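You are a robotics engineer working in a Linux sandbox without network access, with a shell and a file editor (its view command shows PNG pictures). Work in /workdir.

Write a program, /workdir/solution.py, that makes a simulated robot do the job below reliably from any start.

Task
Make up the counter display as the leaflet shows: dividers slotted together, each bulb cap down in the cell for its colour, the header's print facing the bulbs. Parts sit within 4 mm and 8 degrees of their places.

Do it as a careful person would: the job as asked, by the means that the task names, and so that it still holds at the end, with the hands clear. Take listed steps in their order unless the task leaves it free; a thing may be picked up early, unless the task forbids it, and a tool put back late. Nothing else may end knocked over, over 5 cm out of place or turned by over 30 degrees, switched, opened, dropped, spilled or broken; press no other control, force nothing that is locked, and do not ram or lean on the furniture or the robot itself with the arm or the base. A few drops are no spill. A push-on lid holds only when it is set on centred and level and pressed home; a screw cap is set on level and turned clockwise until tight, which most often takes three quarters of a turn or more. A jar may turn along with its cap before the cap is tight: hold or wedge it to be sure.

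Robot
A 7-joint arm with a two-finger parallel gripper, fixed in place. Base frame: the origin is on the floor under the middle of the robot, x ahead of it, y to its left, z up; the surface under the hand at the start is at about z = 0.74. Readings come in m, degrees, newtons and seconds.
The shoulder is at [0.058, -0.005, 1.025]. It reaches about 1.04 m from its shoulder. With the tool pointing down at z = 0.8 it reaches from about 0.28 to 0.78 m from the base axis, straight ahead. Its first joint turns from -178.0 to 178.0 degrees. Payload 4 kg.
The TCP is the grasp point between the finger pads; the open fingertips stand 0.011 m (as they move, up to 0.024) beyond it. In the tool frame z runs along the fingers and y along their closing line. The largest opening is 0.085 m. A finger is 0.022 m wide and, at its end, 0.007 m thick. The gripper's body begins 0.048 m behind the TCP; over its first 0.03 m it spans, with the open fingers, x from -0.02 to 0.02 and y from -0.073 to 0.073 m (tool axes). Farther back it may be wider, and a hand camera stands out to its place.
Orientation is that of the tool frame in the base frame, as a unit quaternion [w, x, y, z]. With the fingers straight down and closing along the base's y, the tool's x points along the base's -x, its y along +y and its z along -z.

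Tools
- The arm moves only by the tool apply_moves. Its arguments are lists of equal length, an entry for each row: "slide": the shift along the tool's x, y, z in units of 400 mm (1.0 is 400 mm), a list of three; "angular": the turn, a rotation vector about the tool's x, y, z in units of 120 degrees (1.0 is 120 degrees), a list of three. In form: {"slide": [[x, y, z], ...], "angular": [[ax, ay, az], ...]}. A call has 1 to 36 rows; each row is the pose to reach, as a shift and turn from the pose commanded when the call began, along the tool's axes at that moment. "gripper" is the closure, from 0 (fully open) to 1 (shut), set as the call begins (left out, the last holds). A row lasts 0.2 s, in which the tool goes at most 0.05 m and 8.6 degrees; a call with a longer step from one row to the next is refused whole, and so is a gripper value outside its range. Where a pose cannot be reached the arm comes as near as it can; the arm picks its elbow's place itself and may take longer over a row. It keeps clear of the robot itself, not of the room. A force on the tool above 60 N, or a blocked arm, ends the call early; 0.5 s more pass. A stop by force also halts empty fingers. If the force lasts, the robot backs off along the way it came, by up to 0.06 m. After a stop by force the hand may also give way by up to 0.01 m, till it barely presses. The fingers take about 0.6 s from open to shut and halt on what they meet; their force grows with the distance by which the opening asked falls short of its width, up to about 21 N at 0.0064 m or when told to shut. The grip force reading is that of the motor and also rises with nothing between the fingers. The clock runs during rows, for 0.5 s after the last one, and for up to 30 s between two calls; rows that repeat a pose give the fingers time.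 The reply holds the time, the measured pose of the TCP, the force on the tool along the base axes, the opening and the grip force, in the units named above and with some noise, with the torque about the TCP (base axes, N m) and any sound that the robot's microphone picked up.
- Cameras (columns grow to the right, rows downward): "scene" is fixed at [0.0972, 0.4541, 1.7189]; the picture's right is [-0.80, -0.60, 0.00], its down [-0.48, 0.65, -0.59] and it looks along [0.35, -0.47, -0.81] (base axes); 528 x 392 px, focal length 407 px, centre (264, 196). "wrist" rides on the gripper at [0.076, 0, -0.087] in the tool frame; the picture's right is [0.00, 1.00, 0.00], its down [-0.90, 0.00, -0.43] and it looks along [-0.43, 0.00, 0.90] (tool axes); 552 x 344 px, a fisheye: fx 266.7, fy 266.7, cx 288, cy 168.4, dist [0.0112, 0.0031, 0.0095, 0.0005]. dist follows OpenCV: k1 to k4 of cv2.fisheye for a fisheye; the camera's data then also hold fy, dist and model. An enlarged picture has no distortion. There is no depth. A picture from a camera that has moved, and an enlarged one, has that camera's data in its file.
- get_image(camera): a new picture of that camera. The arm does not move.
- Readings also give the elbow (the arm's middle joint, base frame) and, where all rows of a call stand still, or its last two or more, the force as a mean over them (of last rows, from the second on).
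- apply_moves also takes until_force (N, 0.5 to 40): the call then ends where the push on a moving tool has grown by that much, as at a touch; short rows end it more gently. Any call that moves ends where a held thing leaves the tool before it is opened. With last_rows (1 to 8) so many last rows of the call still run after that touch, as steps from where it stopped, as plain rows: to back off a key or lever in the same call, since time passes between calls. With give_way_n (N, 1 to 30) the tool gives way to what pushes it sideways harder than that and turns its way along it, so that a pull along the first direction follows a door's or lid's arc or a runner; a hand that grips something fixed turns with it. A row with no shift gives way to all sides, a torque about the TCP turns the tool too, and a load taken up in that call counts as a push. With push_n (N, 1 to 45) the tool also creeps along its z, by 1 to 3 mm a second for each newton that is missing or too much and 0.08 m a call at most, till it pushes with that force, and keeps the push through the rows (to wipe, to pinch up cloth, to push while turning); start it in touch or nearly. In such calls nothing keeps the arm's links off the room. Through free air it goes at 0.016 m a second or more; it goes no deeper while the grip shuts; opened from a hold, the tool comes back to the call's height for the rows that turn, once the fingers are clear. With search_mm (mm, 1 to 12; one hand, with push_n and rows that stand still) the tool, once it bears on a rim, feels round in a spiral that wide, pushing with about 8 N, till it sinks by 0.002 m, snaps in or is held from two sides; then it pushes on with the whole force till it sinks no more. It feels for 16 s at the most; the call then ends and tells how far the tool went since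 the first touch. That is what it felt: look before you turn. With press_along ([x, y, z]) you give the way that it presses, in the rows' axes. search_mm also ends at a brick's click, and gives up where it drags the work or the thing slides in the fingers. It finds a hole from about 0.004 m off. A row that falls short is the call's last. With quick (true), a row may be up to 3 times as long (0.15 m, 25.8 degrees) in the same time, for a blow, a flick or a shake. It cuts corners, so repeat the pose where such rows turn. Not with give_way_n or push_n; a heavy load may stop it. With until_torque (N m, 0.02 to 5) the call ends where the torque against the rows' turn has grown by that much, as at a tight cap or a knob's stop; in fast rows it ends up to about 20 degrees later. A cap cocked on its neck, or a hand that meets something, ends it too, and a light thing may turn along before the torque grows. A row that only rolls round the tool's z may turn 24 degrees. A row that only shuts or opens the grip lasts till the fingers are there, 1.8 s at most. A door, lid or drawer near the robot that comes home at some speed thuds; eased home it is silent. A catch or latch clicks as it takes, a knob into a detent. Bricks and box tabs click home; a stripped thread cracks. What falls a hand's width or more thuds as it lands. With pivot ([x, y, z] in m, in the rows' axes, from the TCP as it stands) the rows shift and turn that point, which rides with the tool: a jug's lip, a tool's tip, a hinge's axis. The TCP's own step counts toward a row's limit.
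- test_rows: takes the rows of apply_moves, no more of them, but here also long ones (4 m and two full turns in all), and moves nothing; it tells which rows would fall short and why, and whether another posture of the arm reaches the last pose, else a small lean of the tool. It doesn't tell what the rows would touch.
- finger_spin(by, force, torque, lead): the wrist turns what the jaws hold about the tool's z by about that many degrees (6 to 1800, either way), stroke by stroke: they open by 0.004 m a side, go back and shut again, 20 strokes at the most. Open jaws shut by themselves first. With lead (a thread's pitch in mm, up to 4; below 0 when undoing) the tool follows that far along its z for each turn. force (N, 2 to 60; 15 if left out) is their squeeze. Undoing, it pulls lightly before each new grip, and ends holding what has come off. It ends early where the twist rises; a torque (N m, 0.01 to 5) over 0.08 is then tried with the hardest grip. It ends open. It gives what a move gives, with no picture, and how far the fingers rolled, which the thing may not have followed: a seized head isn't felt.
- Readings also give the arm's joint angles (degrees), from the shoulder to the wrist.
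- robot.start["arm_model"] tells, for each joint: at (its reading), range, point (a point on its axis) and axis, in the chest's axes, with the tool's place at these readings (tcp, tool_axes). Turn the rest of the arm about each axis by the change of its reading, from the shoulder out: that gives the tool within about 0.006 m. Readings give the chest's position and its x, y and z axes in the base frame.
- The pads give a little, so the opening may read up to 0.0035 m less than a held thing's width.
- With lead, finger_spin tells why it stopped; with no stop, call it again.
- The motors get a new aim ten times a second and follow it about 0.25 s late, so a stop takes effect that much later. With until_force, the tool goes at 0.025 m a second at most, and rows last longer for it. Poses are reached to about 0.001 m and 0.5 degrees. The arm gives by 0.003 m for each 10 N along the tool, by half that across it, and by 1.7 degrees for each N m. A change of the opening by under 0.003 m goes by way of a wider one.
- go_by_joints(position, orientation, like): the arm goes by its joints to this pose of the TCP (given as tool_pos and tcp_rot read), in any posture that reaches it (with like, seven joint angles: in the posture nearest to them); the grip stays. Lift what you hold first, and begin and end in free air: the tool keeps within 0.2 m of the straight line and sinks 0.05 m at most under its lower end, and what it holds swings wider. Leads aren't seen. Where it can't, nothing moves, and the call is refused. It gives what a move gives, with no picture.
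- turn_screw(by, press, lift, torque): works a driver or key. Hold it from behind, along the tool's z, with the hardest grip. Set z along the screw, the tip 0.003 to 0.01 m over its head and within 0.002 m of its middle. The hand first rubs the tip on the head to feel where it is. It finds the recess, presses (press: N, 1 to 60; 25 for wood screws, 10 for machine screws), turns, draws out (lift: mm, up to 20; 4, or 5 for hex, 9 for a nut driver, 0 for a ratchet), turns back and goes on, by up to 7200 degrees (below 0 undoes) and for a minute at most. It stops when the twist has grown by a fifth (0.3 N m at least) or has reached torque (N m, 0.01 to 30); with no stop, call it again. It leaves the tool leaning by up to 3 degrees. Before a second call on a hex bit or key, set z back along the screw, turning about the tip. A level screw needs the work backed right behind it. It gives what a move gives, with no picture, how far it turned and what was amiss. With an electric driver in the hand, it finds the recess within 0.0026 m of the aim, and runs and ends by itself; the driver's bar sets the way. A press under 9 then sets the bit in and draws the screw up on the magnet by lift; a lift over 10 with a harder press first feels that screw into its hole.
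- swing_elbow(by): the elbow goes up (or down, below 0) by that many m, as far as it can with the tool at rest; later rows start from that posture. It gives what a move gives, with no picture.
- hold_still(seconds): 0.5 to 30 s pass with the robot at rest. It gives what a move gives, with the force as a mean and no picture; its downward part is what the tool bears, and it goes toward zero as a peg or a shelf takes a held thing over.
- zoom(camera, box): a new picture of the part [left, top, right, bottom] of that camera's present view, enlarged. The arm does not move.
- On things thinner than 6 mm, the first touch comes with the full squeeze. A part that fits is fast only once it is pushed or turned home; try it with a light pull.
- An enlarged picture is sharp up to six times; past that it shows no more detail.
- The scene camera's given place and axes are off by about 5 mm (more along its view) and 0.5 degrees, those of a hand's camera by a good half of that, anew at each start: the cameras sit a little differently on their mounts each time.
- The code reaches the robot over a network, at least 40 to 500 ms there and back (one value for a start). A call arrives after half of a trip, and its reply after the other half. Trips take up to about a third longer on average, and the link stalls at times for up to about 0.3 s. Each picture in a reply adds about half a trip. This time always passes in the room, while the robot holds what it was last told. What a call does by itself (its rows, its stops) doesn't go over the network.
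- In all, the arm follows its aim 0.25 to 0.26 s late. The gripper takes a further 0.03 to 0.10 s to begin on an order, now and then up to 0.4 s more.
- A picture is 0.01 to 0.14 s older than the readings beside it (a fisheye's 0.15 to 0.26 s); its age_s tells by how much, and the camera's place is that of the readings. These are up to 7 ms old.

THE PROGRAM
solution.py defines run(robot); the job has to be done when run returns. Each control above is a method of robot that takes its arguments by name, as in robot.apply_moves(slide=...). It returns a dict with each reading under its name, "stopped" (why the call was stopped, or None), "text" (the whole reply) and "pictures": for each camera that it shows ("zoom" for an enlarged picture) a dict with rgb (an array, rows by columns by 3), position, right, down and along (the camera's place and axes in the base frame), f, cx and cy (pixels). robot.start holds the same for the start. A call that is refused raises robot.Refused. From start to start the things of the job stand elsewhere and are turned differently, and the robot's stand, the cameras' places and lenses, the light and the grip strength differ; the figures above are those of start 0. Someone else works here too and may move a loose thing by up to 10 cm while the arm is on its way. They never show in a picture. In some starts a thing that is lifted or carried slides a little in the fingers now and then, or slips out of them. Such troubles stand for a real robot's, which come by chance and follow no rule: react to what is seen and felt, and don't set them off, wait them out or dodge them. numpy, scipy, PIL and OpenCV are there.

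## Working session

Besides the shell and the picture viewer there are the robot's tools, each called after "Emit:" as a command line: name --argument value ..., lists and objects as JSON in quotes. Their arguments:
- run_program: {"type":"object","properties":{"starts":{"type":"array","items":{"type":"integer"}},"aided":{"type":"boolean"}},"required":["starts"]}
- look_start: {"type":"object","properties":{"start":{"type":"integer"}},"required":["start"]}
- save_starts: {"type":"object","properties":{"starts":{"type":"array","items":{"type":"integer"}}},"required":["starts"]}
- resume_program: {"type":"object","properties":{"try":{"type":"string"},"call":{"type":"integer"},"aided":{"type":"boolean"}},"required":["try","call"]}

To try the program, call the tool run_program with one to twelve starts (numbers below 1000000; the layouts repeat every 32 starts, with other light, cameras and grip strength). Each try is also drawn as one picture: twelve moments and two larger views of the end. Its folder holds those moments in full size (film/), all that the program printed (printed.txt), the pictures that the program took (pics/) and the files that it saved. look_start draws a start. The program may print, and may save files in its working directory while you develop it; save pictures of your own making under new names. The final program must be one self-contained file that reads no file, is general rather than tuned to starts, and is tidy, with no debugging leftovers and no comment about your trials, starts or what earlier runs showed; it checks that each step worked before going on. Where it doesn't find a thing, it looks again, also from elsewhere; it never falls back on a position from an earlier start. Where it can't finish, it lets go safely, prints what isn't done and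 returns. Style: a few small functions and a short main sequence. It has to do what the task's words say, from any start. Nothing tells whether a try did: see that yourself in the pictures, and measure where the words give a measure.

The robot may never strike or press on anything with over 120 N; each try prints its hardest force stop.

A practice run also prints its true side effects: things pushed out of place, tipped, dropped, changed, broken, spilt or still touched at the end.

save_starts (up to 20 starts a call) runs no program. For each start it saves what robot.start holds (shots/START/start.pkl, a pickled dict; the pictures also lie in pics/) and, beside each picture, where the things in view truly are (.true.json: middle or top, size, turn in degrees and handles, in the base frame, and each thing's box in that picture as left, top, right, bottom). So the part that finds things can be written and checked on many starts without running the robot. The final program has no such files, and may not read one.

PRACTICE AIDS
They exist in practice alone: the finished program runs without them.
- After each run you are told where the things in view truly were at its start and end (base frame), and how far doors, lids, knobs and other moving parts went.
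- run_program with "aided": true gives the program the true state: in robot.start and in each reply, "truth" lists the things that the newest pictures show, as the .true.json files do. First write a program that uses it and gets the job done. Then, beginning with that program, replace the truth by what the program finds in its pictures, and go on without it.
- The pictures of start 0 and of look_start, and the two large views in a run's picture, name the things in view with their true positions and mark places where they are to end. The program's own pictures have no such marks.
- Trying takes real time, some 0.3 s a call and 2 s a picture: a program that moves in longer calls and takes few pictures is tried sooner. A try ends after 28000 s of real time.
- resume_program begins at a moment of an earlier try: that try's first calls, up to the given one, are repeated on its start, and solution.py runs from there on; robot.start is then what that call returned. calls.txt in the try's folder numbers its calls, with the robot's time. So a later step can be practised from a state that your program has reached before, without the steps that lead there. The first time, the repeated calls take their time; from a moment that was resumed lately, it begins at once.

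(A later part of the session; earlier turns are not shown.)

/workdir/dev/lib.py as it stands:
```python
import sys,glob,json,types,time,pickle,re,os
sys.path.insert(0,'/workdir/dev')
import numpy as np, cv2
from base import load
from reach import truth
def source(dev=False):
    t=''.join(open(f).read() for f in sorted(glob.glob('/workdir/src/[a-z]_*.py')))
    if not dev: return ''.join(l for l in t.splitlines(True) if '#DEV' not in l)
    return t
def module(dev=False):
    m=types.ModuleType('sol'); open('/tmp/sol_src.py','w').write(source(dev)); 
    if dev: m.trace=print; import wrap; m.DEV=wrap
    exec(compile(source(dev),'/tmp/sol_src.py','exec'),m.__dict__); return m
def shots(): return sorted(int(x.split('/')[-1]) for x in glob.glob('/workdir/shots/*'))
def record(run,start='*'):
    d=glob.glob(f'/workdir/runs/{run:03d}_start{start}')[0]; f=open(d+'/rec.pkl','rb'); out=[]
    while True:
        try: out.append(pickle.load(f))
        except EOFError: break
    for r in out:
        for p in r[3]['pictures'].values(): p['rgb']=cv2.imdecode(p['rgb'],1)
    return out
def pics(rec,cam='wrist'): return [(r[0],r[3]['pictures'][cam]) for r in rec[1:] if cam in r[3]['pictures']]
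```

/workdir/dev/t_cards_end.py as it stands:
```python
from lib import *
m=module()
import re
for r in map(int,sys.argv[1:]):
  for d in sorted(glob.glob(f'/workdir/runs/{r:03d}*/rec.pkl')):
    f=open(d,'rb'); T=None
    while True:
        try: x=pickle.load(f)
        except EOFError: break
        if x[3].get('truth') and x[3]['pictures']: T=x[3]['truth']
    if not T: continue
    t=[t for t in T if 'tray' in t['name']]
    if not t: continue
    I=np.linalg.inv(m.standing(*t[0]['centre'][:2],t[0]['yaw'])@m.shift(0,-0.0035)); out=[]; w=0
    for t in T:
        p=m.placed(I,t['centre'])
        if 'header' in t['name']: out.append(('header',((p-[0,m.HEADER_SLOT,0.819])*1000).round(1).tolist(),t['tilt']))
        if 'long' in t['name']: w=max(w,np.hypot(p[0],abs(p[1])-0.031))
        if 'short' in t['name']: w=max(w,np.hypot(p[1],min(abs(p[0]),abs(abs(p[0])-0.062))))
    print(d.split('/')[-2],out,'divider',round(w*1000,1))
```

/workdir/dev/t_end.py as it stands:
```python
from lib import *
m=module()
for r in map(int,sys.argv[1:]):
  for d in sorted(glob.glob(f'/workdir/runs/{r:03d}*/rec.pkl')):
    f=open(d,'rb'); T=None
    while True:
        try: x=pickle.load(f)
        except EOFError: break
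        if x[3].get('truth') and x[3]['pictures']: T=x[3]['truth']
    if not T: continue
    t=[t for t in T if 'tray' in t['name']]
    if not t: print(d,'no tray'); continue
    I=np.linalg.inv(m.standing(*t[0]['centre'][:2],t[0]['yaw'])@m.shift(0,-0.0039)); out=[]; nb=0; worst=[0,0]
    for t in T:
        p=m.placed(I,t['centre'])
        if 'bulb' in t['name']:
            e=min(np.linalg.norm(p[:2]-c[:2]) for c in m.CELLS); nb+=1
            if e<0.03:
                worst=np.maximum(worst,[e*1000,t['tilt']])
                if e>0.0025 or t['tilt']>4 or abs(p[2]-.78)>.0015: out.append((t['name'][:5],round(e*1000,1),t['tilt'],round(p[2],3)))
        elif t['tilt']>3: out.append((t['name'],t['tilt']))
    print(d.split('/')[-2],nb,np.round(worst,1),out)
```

```bash
cd /workdir && python dev/t_end.py 50 2>&1 | tail -30; python dev/t_cards_end.py 50 2>&1 | tail -30; python dev/ev.py 50 2>&1 | tail -40
```

```text
050_start168 9 [2. 0.] []
050_start170 9 [1.6 0. ] []
050_start171 9 [2.3 0. ] []
050_start172 9 [1.4 0. ] []
050_start173 9 [1.2 0. ] []
050_start192 9 [1.3 0. ] []
050_start193 9 [1.4 0. ] []
050_start195 9 [1.9 0. ] []
050_start196 9 [1.7 0. ] [('short divider', 4)]
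050_start197 9 [1.5 0. ] []
050_start198 9 [1.2 0. ] []
050_start199 9 [1.1 0. ] []
050_start168 [('header', [0.1, 1.8, 0.0], 2)] divider 1.1
050_start170 [('header', [-1.4, 1.4, 0.0], 2)] divider 0.8
050_start171 [('header', [1.3, 2.3, 0.0], 2)] divider 0.8
050_start172 [('header', [-1.5, 1.8, 0.0], 2)] divider 1.1
050_start173 [('header', [2.2, 2.2, 0.0], 2)] divider 1.2
050_start192 [('header', [0.0, 2.2, 0.0], 2)] divider 1.1
050_start193 [('header', [0.9, 1.5, 0.0], 2)] divider 1.2
050_start195 [('header', [-0.1, 1.8, 0.0], 2)] divider 1.8
050_start196 [('header', [0.8, 2.3, 0.0], 2)] divider 1.1
050_start197 [('header', [2.3, 1.3, 0.0], 2)] divider 1.2
050_start198 [('header', [1.6, 2.2, 0.0], 2)] divider 1.3
050_start199 [('header', [1.7, 2.2, 0.0], 2)] divider 1.1
050_start168 (18 puts): #0 untangle [118.1, -44.3, 80.0, 90.9, 43.8, 96.2, 144.0]; #48 short 6; #49 pressed 0 3; #145 short 9; #146 pressed 0 0; #179 short 10; #180 pressed 0 0; #227 short 10; #228 pressed 0 10; #229 pressed 0 5; #281 short 9; #282 pressed 0 9; #283 pressed 0 2; #336 header print 0.7069018
050_start170 (18 puts): #223 short 9; #224 pressed 0 0; #252 slid bulb [ 1.5  0.9 -5.1] tilt 1; #329 header print 0.49290514
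050_start171 (18 puts): #28 short 13; #29 pressed 0 8; #30 pressed 0 2; #136 short 10; #137 pressed 0 9; #138 pressed 0 9; #139 pressed 1 -1; #155 short 10; #156 pressed 0 0; #189 short 6; #190 pressed 0 -4; #321 header print 0.7327881
050_start172 (18 puts): #71 slid divider [-2.6 -0.6  2.9] tilt 2; #87 slid divider [-0.5 -0.4  3.4] tilt 1; #104 lying bulb at [0.52  0.022 0.762] cap toward 99; #113 short 11; #114 pressed 0 11; #115 pressed 0 10; #116 pressed 1 0; #130 slid bulb [ 0.1 -0.1 -6.8] tilt 1; #146 short 12; #147 pressed 0 12; #148 pressed 0 12; #149 pressed 1 1; #217 short 11; #218 pressed 0 11; #219 pressed 0 10; #220 pressed 1 0; #238 short 11; #239 pressed 0 3; #276 short 6; #277 pressed 0 -4; #292 short 11; #293 pressed 0 0; #326 slid header [-0.7  0.5  5. ] tilt 0; #330 slid header [-0.  -0.   4.5] tilt 0; #347 short 5; #352 header print 0.70406085
050_start173 (18 puts): #24 slid divider [-0.4  0.2  2.4] tilt 3; #56 slid divider [0.3 0.8 2.8] tilt 2; #58 short 5; #86 slid divider [-1.4  0.7  3.3] tilt 4; #105 short 10; #106 pressed 0 0; #239 slid bulb [ 0.4 -0.3 -6.2] tilt 0; #285 lying bulb at [ 0.589 -0.363  0.762] cap toward 79; #297 free spot (np.float64(0.0704212160546489), array([ 0.6209, -0.0914,  0.74  ])) 0.08992248; #307 lying bulb at [ 0.62  -0.092  0.762] cap toward 99; #312 notray; #316 notray; #316 slid bulb [-1.1  0.5 -4.1] tilt 3; #319 short 6; #320 pressed 0 6; #321 pressed 0 3; #327 straighten 11 [3.5 4.1 0. ]; #348 slid header [ 2.8 -0.   0.3] tilt 0; #358 header sidestep -1.0; #361 header sidestep 1.0; #376 header print 0.7261778
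050_start192 (18 puts): #185 short 11; #186 pressed 0 7; #187 pressed 0 1; #204 short 10; #205 pressed 0 0; #253 short 11; #254 pressed 0 7; #255 pressed 0 0; #272 short 11; #273 pressed 0 1; #325 header print 0.7101866
050_start193 (18 puts): #183 short 11; #184 pressed 0 1; #214 short 11; #215 pressed 0 0; #229 free spot (np.float64(0.041768444680823275), array([ 0.1683, -0.4775,  0.74  ])) 0.041999996; #231 free spot (np.float64(0.0894599025388969), array([ 0.0621, -0.4947,  0.74  ])) 0.09089148; #242 lying bulb at [ 0.063 -0.495  0.762] cap toward 111; #248 notray; #252 notray; #277 lying bulb at [ 0.219 -0.545  0.762] cap toward 148; #315 notray; #319 notray; #330 header sidestep 1.0; #339 short 4; #344 header print 0.73657966
050_start195 (18 puts): #84 slid divider [-1.4  0.2  3.6] tilt 3; #129 short 10; #130 pressed 0 1; #162 slid bulb [ 0.6 -0.6 -4.1] tilt 1; #164 short 9; #165 pressed 0 0; #298 header sidestep -1.0; #314 header print 0.730121
050_start196 (18 puts): #108 short 11; #109 pressed 0 1; #319 header print 0.681452
050_start197 (18 puts): #171 short 10; #172 pressed 0 10; #173 pressed 0 0; #219 short 10; #220 pressed 0 0; #238 short 10; #239 pressed 0 7; #240 pressed 0 0; #324 header print 0.7055886
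050_start198 (18 puts): #44 short 5; #155 short 10; #156 pressed 0 1; #204 short 10; #205 pressed 0 0; #238 short 10; #239 pressed 0 0; #322 header print 0.70706457
050_start199 (18 puts): #127 short 12; #128 pressed 0 4; #222 short 11; #223 pressed 0 10; #224 pressed 0 10; #225 pressed 1 0; #242 short 11; #243 pressed 0 9; #244 pressed 0 0; #261 short 10; #262 pressed 0 0; #332 header print 0.7084221
```

```bash
cd /workdir && cat build.py && ls && ls src dev && diff -r src /tmp/src_050 && echo same
```

```text
import sys; sys.path.insert(0,'/workdir/dev')
from lib import source
if len(sys.argv)>1 and sys.argv[1]=='final':
    t=source()
else:
    t=source(True)+(open(sys.argv[1]).read() if len(sys.argv)>1 else '')
    t+='''

import sys; sys.path.insert(0,'/workdir/dev')
import wrap as DEV
trace=DEV.trace
_run=run
def run(robot):
    import traceback,time
    t0=time.time()
    try: _run(DEV.Rec(robot))
    except Exception: traceback.print_exc(file=sys.stdout)
    print('calls',DEV.REC.n,'real s',round(time.time()-t0))
'''
compile(t,'solution.py','exec'); open('/workdir/solution.py','w').write(t); print(len(t.splitlines()),'lines')
build.py
dev
lg.sh
mont.py
pics
runs
shots
solution.py
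src
start0
v
dev:
__pycache__
base.py
cal1.py
col.py
div1.py
ed.py
ev.py
lib.py
mk_bulbs.py
mock.py
reach.py
resume.py
sheet.py
t_a.py
t_b.py
t_card.py
t_cards_end.py
t_cast.py
t_cast2.py
t_end.py
t_fall.py
t_find.py
t_findtray.py
t_finger.py
t_full.py
t_grope.py
t_leaf.py
t_lean.py
t_lying.py
t_pad.py
t_print.py
t_scene.py
t_scene2.py
t_scene3.py
t_slips.py
t_spot.py
t_stray.py
t_tilt.py
t_tilthist.py
t_tray.py
t_wb.py
wrap.py
x_cards.py
x_drop.py
x_flip.py
x_header.py
x_pinch.py
x_resume.py
x_scan.py
x_start.py
x_survey.py
x_tilt.py

src:
a_head.py
b_view.py
c_arm.py
d_find.py
e_job.py
f_put.py
g_cards.py
h_bulbs.py
h_stray.py
i_seat.py
z_main.py
same
```

```bash
cd /workdir && cat dev/t_end.py && python build.py final && sed -n 1,520p solution.py
```

```text
from lib import *
m=module()
for r in map(int,sys.argv[1:]):
  for d in sorted(glob.glob(f'/workdir/runs/{r:03d}*/rec.pkl')):
    f=open(d,'rb'); T=None
    while True:
        try: x=pickle.load(f)
        except EOFError: break
        if x[3].get('truth') and x[3]['pictures']: T=x[3]['truth']
    if not T: continue
    t=[t for t in T if 'tray' in t['name']]
    if not t: print(d,'no tray'); continue
    I=np.linalg.inv(m.standing(*t[0]['centre'][:2],t[0]['yaw'])@m.shift(0,-0.0039)); out=[]; nb=0; worst=[0,0]
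    for t in T:
        p=m.placed(I,t['centre'])
        if 'bulb' in t['name']:
            e=min(np.linalg.norm(p[:2]-c[:2]) for c in m.CELLS); nb+=1
            if e<0.03:
                worst=np.maximum(worst,[e*1000,t['tilt']])
                if e>0.0025 or t['tilt']>4 or abs(p[2]-.78)>.0015: out.append((t['name'][:5],round(e*1000,1),t['tilt'],round(p[2],3)))
        elif t['tilt']>3: out.append((t['name'],t['tilt']))
    print(d.split('/')[-2],nb,np.round(worst,1),out)
1512 lines
"""Makes up the counter display: the dividers, the bulbs by the leaflet's plan, then the header card."""
import contextlib
import functools
import heapq
import itertools

import cv2
import numpy as np
from numpy.linalg import inv, norm
from scipy.optimize import least_squares
from scipy.spatial.transform import Rotation

X, Y, UP = np.eye(3)
TABLE = 0.74

# The tray's frame lies under the middle of its cells: x along the rows, y toward the header's slot.
CELL, HOLE_RADIUS = 0.062, 0.0136
SEAT, FLOOR, RIM, BACK_RIM = TABLE + 0.004, TABLE + 0.022, TABLE + 0.0405, TABLE + 0.0585
TRAY_SIDE, TRAY_FRONT, TRAY_BACK, HEADER_SLOT = 0.131, -0.0968, 0.1038, 0.09825
TRAY_PARTS = [(-TRAY_SIDE, TRAY_SIDE, TRAY_FRONT, TRAY_BACK, FLOOR), (-TRAY_SIDE, TRAY_SIDE, TRAY_FRONT, -0.093, RIM),
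              (-TRAY_SIDE, -0.124, TRAY_FRONT, TRAY_BACK, RIM), (0.124, TRAY_SIDE, TRAY_FRONT, TRAY_BACK, RIM),
              (-TRAY_SIDE, TRAY_SIDE, 0.093, TRAY_BACK, RIM), (-TRAY_SIDE, TRAY_SIDE, 0.1, TRAY_BACK, BACK_RIM)]
CELLS = [((column - 1.5) * CELL, (1 - row) * CELL, 0.0) for row in range(3) for column in range(4)]

# A card's frame lies in the middle of its top edge, x along it. Sizes are length, thickness, height.
CARD_SIZE = {"long divider": (0.254, 0.0027, 0.026), "short divider": (0.184, 0.0027, 0.026),
             "header": (0.244, 0.0025, 0.150)}
NOTCHES = {"long divider": (-CELL, 0, CELL), "short divider": (-CELL / 2, CELL / 2)}  # in the top, in the bottom edge
RACK_FOOT, RACK_TOP, CHAMFER = TABLE + 0.008, TABLE + 0.018, 0.0015
RACK_SLOTS = {-0.084: "short divider", -0.042: "short divider", 0.0: "short divider",
              0.042: "long divider", 0.084: "long divider", 0.125: "header"}

# A bulb's frame lies in the middle of its globe, z away from the cap.
GLOBE, STEM, CAP_RADIUS = 0.0225, 0.050, 0.013
LYING, LEANING = 76, 50  # its tilt flat on the table, and the tilt taken for one that rests on something else
HUES = {"red": (4, 16), "yellow": (54, 13), "green": (112, 26), "blue": (216, 16)}
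TRAY_TINT = (1.04, 1.0, 0.93)  # the tray's cream, in the light that the hues are given for
CONTRASTS = {"red": (1, -1, 0), "yellow": (1, 0, -1), "green": (0, 1, -1.45), "blue": (0, -1, 1)}

# The leaflet's frame lies under the middle of its plan "from above", x to the reader's right.
PLAN_PITCH, PLAN_HEIGHT, LEAFLET_LEAN = 0.0211, TABLE + 0.0435, 30


class Unfinished(Exception):
    """A step could not be done."""


class Slipped(Exception):
    """The thing in the hand has left it."""


# ---------------------------------------------------------------- geometry

def unit(v):
    return v / np.maximum(norm(v, axis=-1, keepdims=True), 1e-12)


def bearing(v):
    return np.degrees(np.arctan2(v[1], v[0]))


def wrap(degrees):
    return (degrees + 180) % 360 - 180


def shift(x=0.0, y=0.0, z=0.0):
    pose = np.eye(4)
    pose[:3, 3] = x, y, z
    return pose


def turn(axis, degrees=1.0):
    pose = np.eye(4)
    pose[:3, :3] = cv2.Rodrigues(np.asarray(axis, float) * np.radians(degrees))[0]
    return pose


def turn_of(pose):
    return Rotation.from_matrix(pose[:3, :3]).as_rotvec(degrees=True)


def standing(x, y, yaw):
    return shift(x, y) @ turn(UP, yaw)


def placed(pose, points):
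    return np.asarray(points, float) @ pose[:3, :3].T + pose[:3, 3]


def between(a, b, share):
    step = inv(a) @ b
    return a @ shift(*step[:3, 3] * share) @ turn(turn_of(step), share)


def apart(a, b):
    """How far two poses differ, in m, with a degree counted as a millimetre."""
    return max(norm(a[:3, 3] - b[:3, 3]), norm(turn_of(inv(a) @ b)) / 1000)


def box(x0, x1, y0, y1, z=0.0):
    return np.array([[x0, y0, z], [x1, y0, z], [x1, y1, z], [x0, y1, z]])


def grid(xs, ys, z=0.0):
    return np.array([[(x, y, z) for x in xs] for y in ys])


def ring(radius, count):
    angles = np.arange(count) * 2 * np.pi / count
    return radius * np.c_[np.cos(angles), np.sin(angles), np.zeros(count)]


def strokes(corners, count):
    """Short strokes (pairs of points) spread along each side of a polygon."""
    shares = (np.arange(count)[:, None, None] + np.array([[0.5], [0.6]])) / count
    return np.concatenate([a + shares * (b - a) for a, b in zip(corners, np.roll(corners, -1, 0))])


def solid(pose, low, high, rounding=0.0):
    """An obstacle: a box between two corners in the given frame, grown by the rounding."""
    return pose @ shift(*np.add(low, high) / 2), np.subtract(high, low) / 2, rounding


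def clearance(points, solids):
    least, columns = np.inf, np.vstack([points.T, np.ones(len(points))])
    for pose, half, rounding in solids:
        beyond = np.abs(inv(pose)[:3] @ columns) - half[:, None]
        depth = beyond.max(0).min()
        if depth - rounding < least:
            least = min(least, (depth if depth < 0 else norm(beyond.clip(0), axis=0).min()) - rounding)
    return least


def cheapest(options, costs):
    """The option that costs least, or None. costs(*option) yields its costs, the quickly known ones first."""
    queue = [(0.0, i, option, costs(*option)) for i, option in enumerate(options)]
    while queue[0][0] < np.inf:
        total, i, option, rest = queue[0]
        cost = next(rest, None)
        if cost is None:
            return option
        heapq.heapreplace(queue, (total + cost, i, option, rest))
    return None


# ---------------------------------------------------------------- pictures

def sample(image, pixels):
    return cv2.remap(image, pixels.astype(np.float32), None, cv2.INTER_LINEAR, borderMode=cv2.BORDER_REPLICATE)


class View:
    """A picture with its camera. The mount is the camera's shift and turn in its own axes; the gains undo its cast."""

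    def __init__(self, picture, mount=np.zeros(6), gains=1.0):
        self.picture = picture
        self.rgb = cv2.GaussianBlur(np.float32(picture["rgb"] / 255 * gains), (0, 0), 0.7)
        self.hsv = cv2.split(cv2.cvtColor(self.rgb, cv2.COLOR_RGB2HSV))
        self.centre = np.array([picture["cx"], picture["cy"]]) - 0.5
        self.remount(mount)

    def remount(self, mount):
        axes = np.array([self.picture[key] for key in ("right", "down", "along")], float)
        self.origin = self.picture["position"] + mount[:3] @ axes
        self.axes = turn(mount[3:])[:3, :3] @ axes
        return self

    def _bend(self, angle):
        return 1 + sum(k * angle ** (2 * i + 2) for i, k in enumerate(self.picture["dist"]))

    def pixels(self, points):
        local = (points - self.origin) @ self.axes.T
        if self.picture.get("model") == "fisheye":
            angle = np.arctan2(np.hypot(local[..., :1], local[..., 1:2]), local[..., 2:])
            flat = unit(local[..., :2]) * angle * self._bend(angle)
        else:
            flat = local[..., :2] / np.maximum(local[..., 2:], 1e-3)
        return flat * self.picture["f"] + self.centre

    def rays(self, pixels):
        flat = (np.asarray(pixels, float) - self.centre) / self.picture["f"]
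        if self.picture.get("model") != "fisheye":
            return unit(np.concatenate([flat, np.ones_like(flat[..., :1])], -1)) @ self.axes
        bent = angle = norm(flat, axis=-1, keepdims=True)
        for _ in range(6):
            angle = bent / self._bend(angle)
        return np.concatenate([unit(flat) * np.sin(angle), np.cos(angle)], -1) @ self.axes

    def at_height(self, pixels, z):
        rays = self.rays(pixels)
        return self.origin + rays * (z - self.origin[2]) / np.minimum(rays[..., 2:], -1e-3)

    def shows(self, pixels, margin=2, rows=None):
        return ((pixels >= margin) & (pixels < (self.rgb.shape[1] - margin, rows or len(self.rgb) - margin))).all(-1)

    def from_above(self, image, centre, half, z, step):
        """The image as a square map of the plane at height z, with the place of each map pixel."""
        ticks = np.arange(-round(half / step), round(half / step) + 1) * step
        x, y = np.meshgrid(centre[0] + ticks, centre[1] + ticks)
        places = np.dstack([x, y, np.full_like(x, z)])
        pixels = self.pixels(places)
        return sample(image, pixels) * self.shows(pixels, 0), places

    def tinted(self, hue, width, saturation=0.25, value=0.2):
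        h, s, v = self.hsv
        return ((np.abs(wrap(h - hue)) < width) & (s > saturation) & (v > value)).astype(np.float32)

    def table(self):
        return self.tinted(160, 14, 0.25, 0.1)

    def pale(self):
        grey = self.rgb.min(2)
        return np.minimum(grey / np.percentile(grey, 99), 1.0).astype(np.float32)

    def uncovered(self):
        """One where nothing of a bulb, a divider or the hand is near, else not a number."""
        covered = sum(self.tinted(*hue, 0.4, 0.45) for hue in HUES.values()) + self.tinted(35, 13, 0.35)
        covered[FINGER_ROW - 10:] += self.hsv[2][FINGER_ROW - 10:] < 0.25
        return np.where(cv2.dilate(covered, np.ones((3, 3))) > 0, np.nan, 1).astype(np.float32)

    def card_tone(self, kind):
        """An image in which the edge of such a card is bright."""
        image = self.rgb @ np.float32((1, 0, 0) if kind == "header" else (1, 0, -1))
        image[FINGER_ROW:] = np.nan
        return image

    def tan(self, least=0.0):
        return np.clip(6 * (self.rgb[..., 0] - self.rgb[..., 2] - least), 0, 1) * self.tinted(35, 13, 0.15)


def search(view, layers, centre, half, yaws, step):
    """Lays a pattern over the view near the centre. A layer is (image, height, extent, bright shapes,
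    dark shapes). Returns the best fitting separate poses as (contrast, pose), the best first."""
    size = round(0.19 / step)
    maps = [view.from_above(image, centre, half + size * step, z, step) for image, z, *_ in layers]
    scores = []
    for yaw in yaws:
        score = 0
        for (plan, _), (_, _, extent, bright, dark) in zip(maps, layers):
            pattern = np.zeros((2 * size + 1, 2 * size + 1), np.float32)
            for sign, shape in [(-1, extent)] + [(1, s) for s in bright] + [(-1, s) for s in dark]:
                corners = placed(turn(UP, yaw), shape)[:, :2] / step + size
                cv2.fillPoly(pattern, [np.round(corners * 16).astype(np.int32)], sign, shift=4)
            pattern = (pattern > 0) / (pattern > 0).sum() - (pattern < 0) / (pattern < 0).sum()
            score = score + cv2.matchTemplate(plan, pattern.astype(np.float32), cv2.TM_CCORR) / len(layers)
        scores.append(score)
    best, which = np.max(scores, 0), np.argmax(scores, 0)
    places = maps[0][1][size:-size, size:-size]
    found = []
    while len(found) < 3 and best.max() > 0:
        at = np.unravel_index(best.argmax(), best.shape)
        found.append((best[at], standing(*places[at][:2], yaws[which[at]])))
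        best[norm(places - places[at], axis=-1) < 0.15] = 0
    return found


def find_edges(image, marks, reach):
    """For strokes in pixels, the nearby edges that are bright on their left: places, normals, whether found."""
    normals = unit(marks[:, 1] - marks[:, 0])[:, ::-1] * [1, -1]
    offsets = np.arange(-reach - 1, reach + 1.01, 0.25)
    profiles = sample(image, marks[:, None, 0] + offsets[:, None] * normals[:, None])
    slopes, offsets = np.nan_to_num(profiles[:, 8:] - profiles[:, :-8]), offsets[4:-4]
    steepest, peaks = slopes.max(1, keepdims=True), offsets[slopes.argmax(1)]
    weights = np.maximum(slopes - 0.6 * steepest, 1e-9) * (np.abs(offsets - peaks[:, None]) < 1.6)
    places = marks[:, 0] + normals * (weights @ offsets / weights.sum(1))[:, None]
    inside = ((places > 1.5) & (places < np.array(image.shape[::-1]) - 2.5)).all(1)
    return places, normals, inside & (steepest[:, 0] > 0.04) & (np.abs(peaks) < reach)


def fit(images, model, spread, reaches=(6, 3, 2)):
    """Fits an outline to the images' edges. model(x) gives its strokes in each image; x starts at zero and
    is expected within the spread. Returns x and, for each stroke, whether it lies on an edge."""
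    x = np.zeros(len(spread))
    for reach in reaches:
        edges = [find_edges(image, marks, reach) for image, marks in zip(images, model(x * spread))]
        places, normals, found = (np.concatenate(part) for part in zip(*edges))

        def misses(x):
            return ((np.concatenate(model(x * spread))[:, 0] - places) * normals).sum(1) * found

        x = least_squares(lambda x: np.r_[misses(x), 0.3 * x], x, loss="cauchy", f_scale=reach / 4, max_nfev=12).x
    return x * spread, found & (np.abs(misses(x)) < 1.0)


# ---------------------------------------------------------------- the arm

SHOULDER, UPPER_ARM, FOREARM, HAND = np.array([0.06, 0.0, 1.025]), 0.4208, 0.3143, 0.3096
DOWN = turn(Y, 180)
OPEN, CRUISE = 0.085, TABLE + 0.23
HOVER = TABLE + 0.088  # a carried thing waits with its lowest point at this height
CAMERA, CAMERA_LEAN, SIGHT = np.array([0.0762, 0.0, -0.0865]), 25.5, unit(np.array([-0.2, 0.0, 1.0]))
FINGER_ROW = 205  # the hand's pictures are free of the fingers above this row


def tips(opening):
    """How far the fingertips stand beyond the TCP."""
    return np.sqrt(0.0575 ** 2 - (opening / 2 - 0.0057) ** 2) - 0.033


def hand_outline(opening):
    """Points on the gripper, the wrist and the cameras, in the tool frame."""
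    end, side = tips(opening), opening / 2
    heights = [-0.24, -0.11, -0.088, -0.064, end - 0.050, end - 0.037, end - 0.033, end]
    depths = [0.042, 0.042, 0.036, 0.020, 0.018, 0.013, 0.011, 0.011]
    widths = [0.042, 0.042, 0.060, 0.064 + side / 5, side + 0.032, side + 0.018, side + 0.007, side + 0.007]
    sections = [box(-0.007, 0.007, -side - y, side + y, end - z) for y in (0.01, 0.013) for z in (0.013, 0.025)]
    sections += [box(0.058, 0.102, -0.024, 0.024, z) for z in (-0.08, -0.10, -0.12)]
    sections += [box(-0.058, 0.0, -0.025, 0.025, z) for z in (-0.09, -0.125)]
    sections += [box(0.0, 0.078, -0.047, 0.047, z) for z in (-0.14, -0.17)]
    for z in np.r_[heights, np.arange(-0.22, end, 0.012)]:
        x, y = np.interp(z, heights, depths), np.interp(z, heights, widths)
        sections.append(box(-x, x, -y, y, z))
    return np.concatenate(sections + [strokes(section, 4)[:, 0] for section in sections])


def twist(pose):
    """The last joint's turn from its stop (0 to 360) with the elbow up, or None if the pose is out of reach."""
    wrist = pose[:3, 3] - HAND * pose[:3, 2] - SHOULDER
    span = norm(wrist)
    if not 0.27 < span < 0.726:
        return None
    along = (UPPER_ARM ** 2 - FOREARM ** 2 + span ** 2) / (2 * span)
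    elbow = along * unit(wrist) + np.sqrt(UPPER_ARM ** 2 - along ** 2) * unit(UP - wrist * wrist[2] / span ** 2)
    forearm = unit(wrist - elbow) @ pose[:3, :3]
    return bearing(-forearm) % 360 if -0.40 < forearm[2] < 0.985 else None


def strain(pose):
    """A cost for being near the last joint's stop; infinite out of reach."""
    angle = twist(pose)
    return np.inf if angle is None else 3 * max(0.0, 18 - abs(wrap(angle)))


def polar(pose, angle):
    """The pose as azimuth, radius, height, yaw and lean; the yaw is counted on for the given twist."""
    offset, z = pose[:3, 3] - SHOULDER, pose[:3, 2]
    lean = unit(np.cross(z, UP)) * np.degrees(np.arccos(np.clip(-z[2], -1, 1)))
    yaw, azimuth = bearing((turn(-lean) @ pose @ DOWN)[:3, 0]), bearing(offset)
    return np.array([azimuth, norm(offset[:2]), pose[2, 3], azimuth + angle + wrap(yaw - azimuth - angle), *lean])


def from_polar(azimuth, radius, height, yaw, *lean):
    x, y, _ = SHOULDER + radius * turn(UP, azimuth)[:3, 0]
    return shift(x, y, height) @ turn(lean) @ turn(UP, yaw) @ DOWN


def viewpoint(target, distance, angle, slant=0):
    """A tool pose with about the given twist and outward lean whose camera sees the target past the fingers."""
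    for lean in sorted(range(-30, 70, 5), key=lambda lean: abs(lean - slant)):
        pose = (shift(*target) @ turn(UP, bearing(target - SHOULDER)) @ turn(Y, -lean) @ turn(UP, angle) @ DOWN
                @ shift(*-(CAMERA + distance * SIGHT)))
        if twist(pose) is not None:
            return pose
    raise Unfinished("a place to be looked at is out of reach")


class Arm:
    """Keeps track of the commanded pose, on which all rows build, and of the latest readings."""

    def __init__(self, robot):
        self.robot, self.mount, self.gains, self.bias = robot, np.zeros(6), np.ones(3), np.zeros(3)
        self.keep_off, self.load = [], np.zeros((0, 3))
        self._read(robot.start)
        self.pose = self.measured

    def _read(self, reply):
        self.measured = shift(*reply["tool_pos"] + self.bias)
        self.measured[:3, :3] = Rotation.from_quat(np.roll(reply["tcp_rot"], -1)).as_matrix()
        self.opening, self.joints = reply["gripper_width"], reply["joint angles"]
        self.force, self.torque = np.array(reply["force"]), np.array(reply["torque"])
        if len(self.load) and (self.opening < 0.0012 or "left the tool" in (reply["stopped"] or "")):
            self.pose, self.load = self.measured, self.load[:0]
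            raise Slipped("a thing slipped out of the fingers")
        return reply

    def look(self):
        """A picture from the hand, with the tool's pose at that moment."""
        view = View(self.robot.get_image(camera="wrist")["pictures"]["wrist"], self.mount, self.gains)
        camera = shift(*view.picture["position"])
        camera[:3, :3] = np.transpose([view.picture[key] for key in ("right", "down", "along")])
        view.tool = camera @ inv(shift(*CAMERA) @ turn(Y, -CAMERA_LEAN) @ turn(UP, 90))
        self.bias += 0.2 * (view.tool - self.measured)[:3, 3].clip(-0.001, 0.001)
        self.pose, self.measured = between(self.pose, view.tool, 0.6), view.tool
        return view

    def follow(self, path, **options):
        """Runs through the poses, one a row. False if the arm stopped short."""
        while path:
            steps = itertools.takewhile(lambda step: norm(turn_of(step)) < 135, inv(self.pose) @ path[:36])
            slides, turns = zip(*[(list(step[:3, 3] / 0.4), list(turn_of(step) / 120)) for step in steps])
            reply = self._read(self.robot.apply_moves(slide=list(slides), angular=list(turns), **options))
            self.pose, path = path[len(slides) - 1], path[len(slides):]
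            if reply["stopped"] or apart(self.pose, self.measured) > 0.008:
                self.pose = self.measured
                return False
        return True

    def glide(self, way, pace=0.046, **options):
        """Follows a finely given way from the present pose at an even pace, easing in and out."""
        way = [self.pose] + way
        steps = [inv(a) @ b for a, b in zip(way, way[1:])]
        effort = np.cumsum([0] + [max(norm(s[:3, 3]) / pace, norm(turn_of(s)) / 7.8, 1e-6) for s in steps])
        rows = np.r_[0.5, np.ones(int(effort[-1])), 0.5, 0.1, 0.0]
        marks = np.interp(np.cumsum(rows) / rows.sum() * effort[-1], effort, np.arange(len(way)))
        before = np.minimum(marks.astype(int), len(way) - 2)
        return self.follow([between(way[i], way[i + 1], mark - i) for i, mark in zip(before, marks)], **options)

    def line(self, goal, pace=0.03, **options):
        return self.glide([goal], pace, **options)

    def feel(self, goal, force=4.0, step=0.005):
        """Goes slowly in a straight line. False if it met something on the way."""
        count = int(apart(self.pose, goal) / step) + 1
        return self.follow([between(self.pose, goal, (i + 1) / count) for i in range(count)], until_force=force)

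    def tangled(self):
        """Whether the shoulder or the wrist is flipped over, so that its joints would soon meet their stops."""
        swivel = wrap(self.joints[0] - bearing(self.pose[:3, 3] - SHOULDER))
        return abs(swivel) > 90 or abs(self.joints[4]) > 110 or self.joints[5] < -20

    def untangle(self):
        """Brings the arm back to its usual posture, high up and near the base."""
        self.line(shift(z=max(0.01, CRUISE - self.pose[2, 3])) @ self.pose)
        azimuth, _, _, yaw, *_ = polar(self.pose, 180)
        for radius, height in ((0.45, 1.08), (0.48, 1.05), (0.51, 1.02), (0.42, 1.1)):
            pose = from_polar(azimuth, radius, height, yaw, 0, 0, 0)
            self.line(shift(*(pose - self.pose)[:3, 3]) @ self.pose)
            quaternion = np.roll(Rotation.from_matrix(pose[:3, :3]).as_quat(), 1)
            with contextlib.suppress(self.robot.Refused):
                self._read(self.robot.go_by_joints(position=list(pose[:3, 3]), orientation=list(quaternion),
                                                   like=[azimuth, 20, 0, 80, 0, 80, twist(pose) - 180]))
                self.pose = self.measured
                return

    def travel(self, goal, opening=None):
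        """Goes up, round the base and down to the goal. Where the way is blocked or out of reach, the arm
        draws in and the hand leans less."""
        if self.tangled():
            self.untangle()
        start, end = polar(self.pose, self.joints[6] + 180), polar(goal, twist(goal) or 180)
        outline = np.r_[hand_outline(self.opening), self.load]
        height = max(min(start[2], end[2]), CRUISE, HOVER + 0.02 + outline[:, 2].max())
        corners = [start, end]
        if max(norm((goal - self.pose)[:2, 3]) / 0.03, abs(end[3] - start[3]) / 15, norm((end - start)[4:]) / 10) > 1:
            corners[1:1] = [np.r_[c[:2], max(c[2], height), c[3:]] for c in corners]
        way = []
        for a, b in zip(corners, corners[1:]):
            for place in np.linspace(a, b, 21)[1:]:
                while place[1] > 0.45 and (twist(from_polar(*place)) is None or
                                           clearance(placed(from_polar(*place), outline), self.keep_off) < 0.012):
                    place[1] -= 0.004
                while norm(place[4:]) > 10 and twist(from_polar(*place)) is None:
                    place[4:] *= 0.9
                way.append(from_polar(*place))
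        return self.glide(way + [goal], **({} if opening is None else {"gripper": 1 - opening / OPEN}))

    def trim(self, goal, point=None):
        """Shifts sideways until a point of the tool frame, else the load's foot, is where the goal would have it."""
        if point is None:
            heights = placed(goal, self.load)[:, 2]
            point = self.load[heights < heights.min() + 0.002].mean(0)
        for _ in range(2):
            x, y, _ = placed(goal, point) - placed(self.measured, point)
            if np.hypot(x, y) > 0.0007:
                self.follow([shift(0.8 * x, 0.8 * y) @ self.pose] * 2)

    def press(self, **options):
        """Pushes down lightly for a moment; with search_mm it also feels round for an opening."""
        still = [[0.0, 0.0, 0.0]] * 6
        self._read(self.robot.apply_moves(slide=still, angular=still, push_n=7, press_along=list(-self.pose[2, :3]),
                                          **options))
        self.pose = self.measured

    def grip(self, opening):
        self.follow([self.pose], gripper=1 - opening / OPEN)
        return self.opening


# ---------------------------------------------------------------- finding things

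TRAY_OUTLINE = np.concatenate([strokes(box(-TRAY_SIDE, TRAY_SIDE, TRAY_FRONT, TRAY_BACK, RIM), 24)] + [
    strokes((cell + ring(HOLE_RADIUS / np.cos(np.pi / 12), 12) + FLOOR * UP)[::-1], 1) for cell in CELLS])
TRAY_OUTLINE[48:72, :, 2] = BACK_RIM
OUTLINE_PART = np.repeat(range(5), [24, 24, 24, 24, 12 * len(CELLS)])  # front, right, back and left rim, holes
END_BLUR = 0.001  # how much shorter a card looks at each end, for its cut corners
LIMB = 0.7  # pixels by which a globe's shaded rim makes it look smaller
NECK, CAP, BESIDE_CAP = (np.array([(0, y, -z) for y in across for z in down]) / 1000 for across, down in (
    (range(-9, 10, 3), (24, 26)), (range(-12, 13, 2), range(31, 44, 2)), ((-16, 16), range(25, 50, 2))))


def search_tray(view, centre, half, yaws, step, filled=0):
    """Finds the tray by its outline and its holes or, once cells are filled, its dividers."""
    face, around, outline = (box(-x, x, -y, y) for x, y in ((0.124, 0.093), (0.145, 0.114), (0.131, 0.1)))
    if filled:
        strips = ([box(x - 0.003, x + 0.003, -0.09, 0.09) for x in NOTCHES["long divider"]] +
                  [box(-0.12, 0.12, y - 0.003, y + 0.003) for y in NOTCHES["short divider"]])
        rim, inside = 1 - view.table(), (view.tan(), FLOOR + 0.02, face, strips, [])
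    else:
        rim, inside = view.pale(), (view.pale(), FLOOR, face, [face], [cell + ring(HOLE_RADIUS, 12) for cell in CELLS])
    return search(view, [(rim, RIM, around, [outline], []), inside, inside], centre, half, yaws, step)


def search_rack(view, slots, centre, half, yaws, step):
    """Finds the rack by the dividers that are still in the given slots."""
    strips = [box(-CARD_SIZE[RACK_SLOTS[y]][0] / 2, CARD_SIZE[RACK_SLOTS[y]][0] / 2, y - 0.004, y + 0.004)
              for y in slots]
    extent = box(-0.14, 0.14, min(slots) - 0.025, max(slots) + 0.025)
    return search(view, [(view.tan(), RACK_FOOT + 0.022, extent, strips, [])], centre, half, yaws, step)


def print_share(view, header):
    """How much of the header's face shows the print's blue, if it stands so."""
    face = placed(header @ turn(X, 90), grid(np.arange(-0.115, 0.12, 0.01), np.arange(-0.104, 0, 0.01)))
    return sample(view.tinted(235, 30, 0.15, 0.08), view.pixels(face)).mean()


def search_header(view, centre, yaws):
    """Finds the rack by the header's white top edge."""
    y = max(RACK_SLOTS)
    edge = (view.pale(), RACK_FOOT + CARD_SIZE["header"][2], box(-0.135, 0.135, -0.008, 0.008),
```

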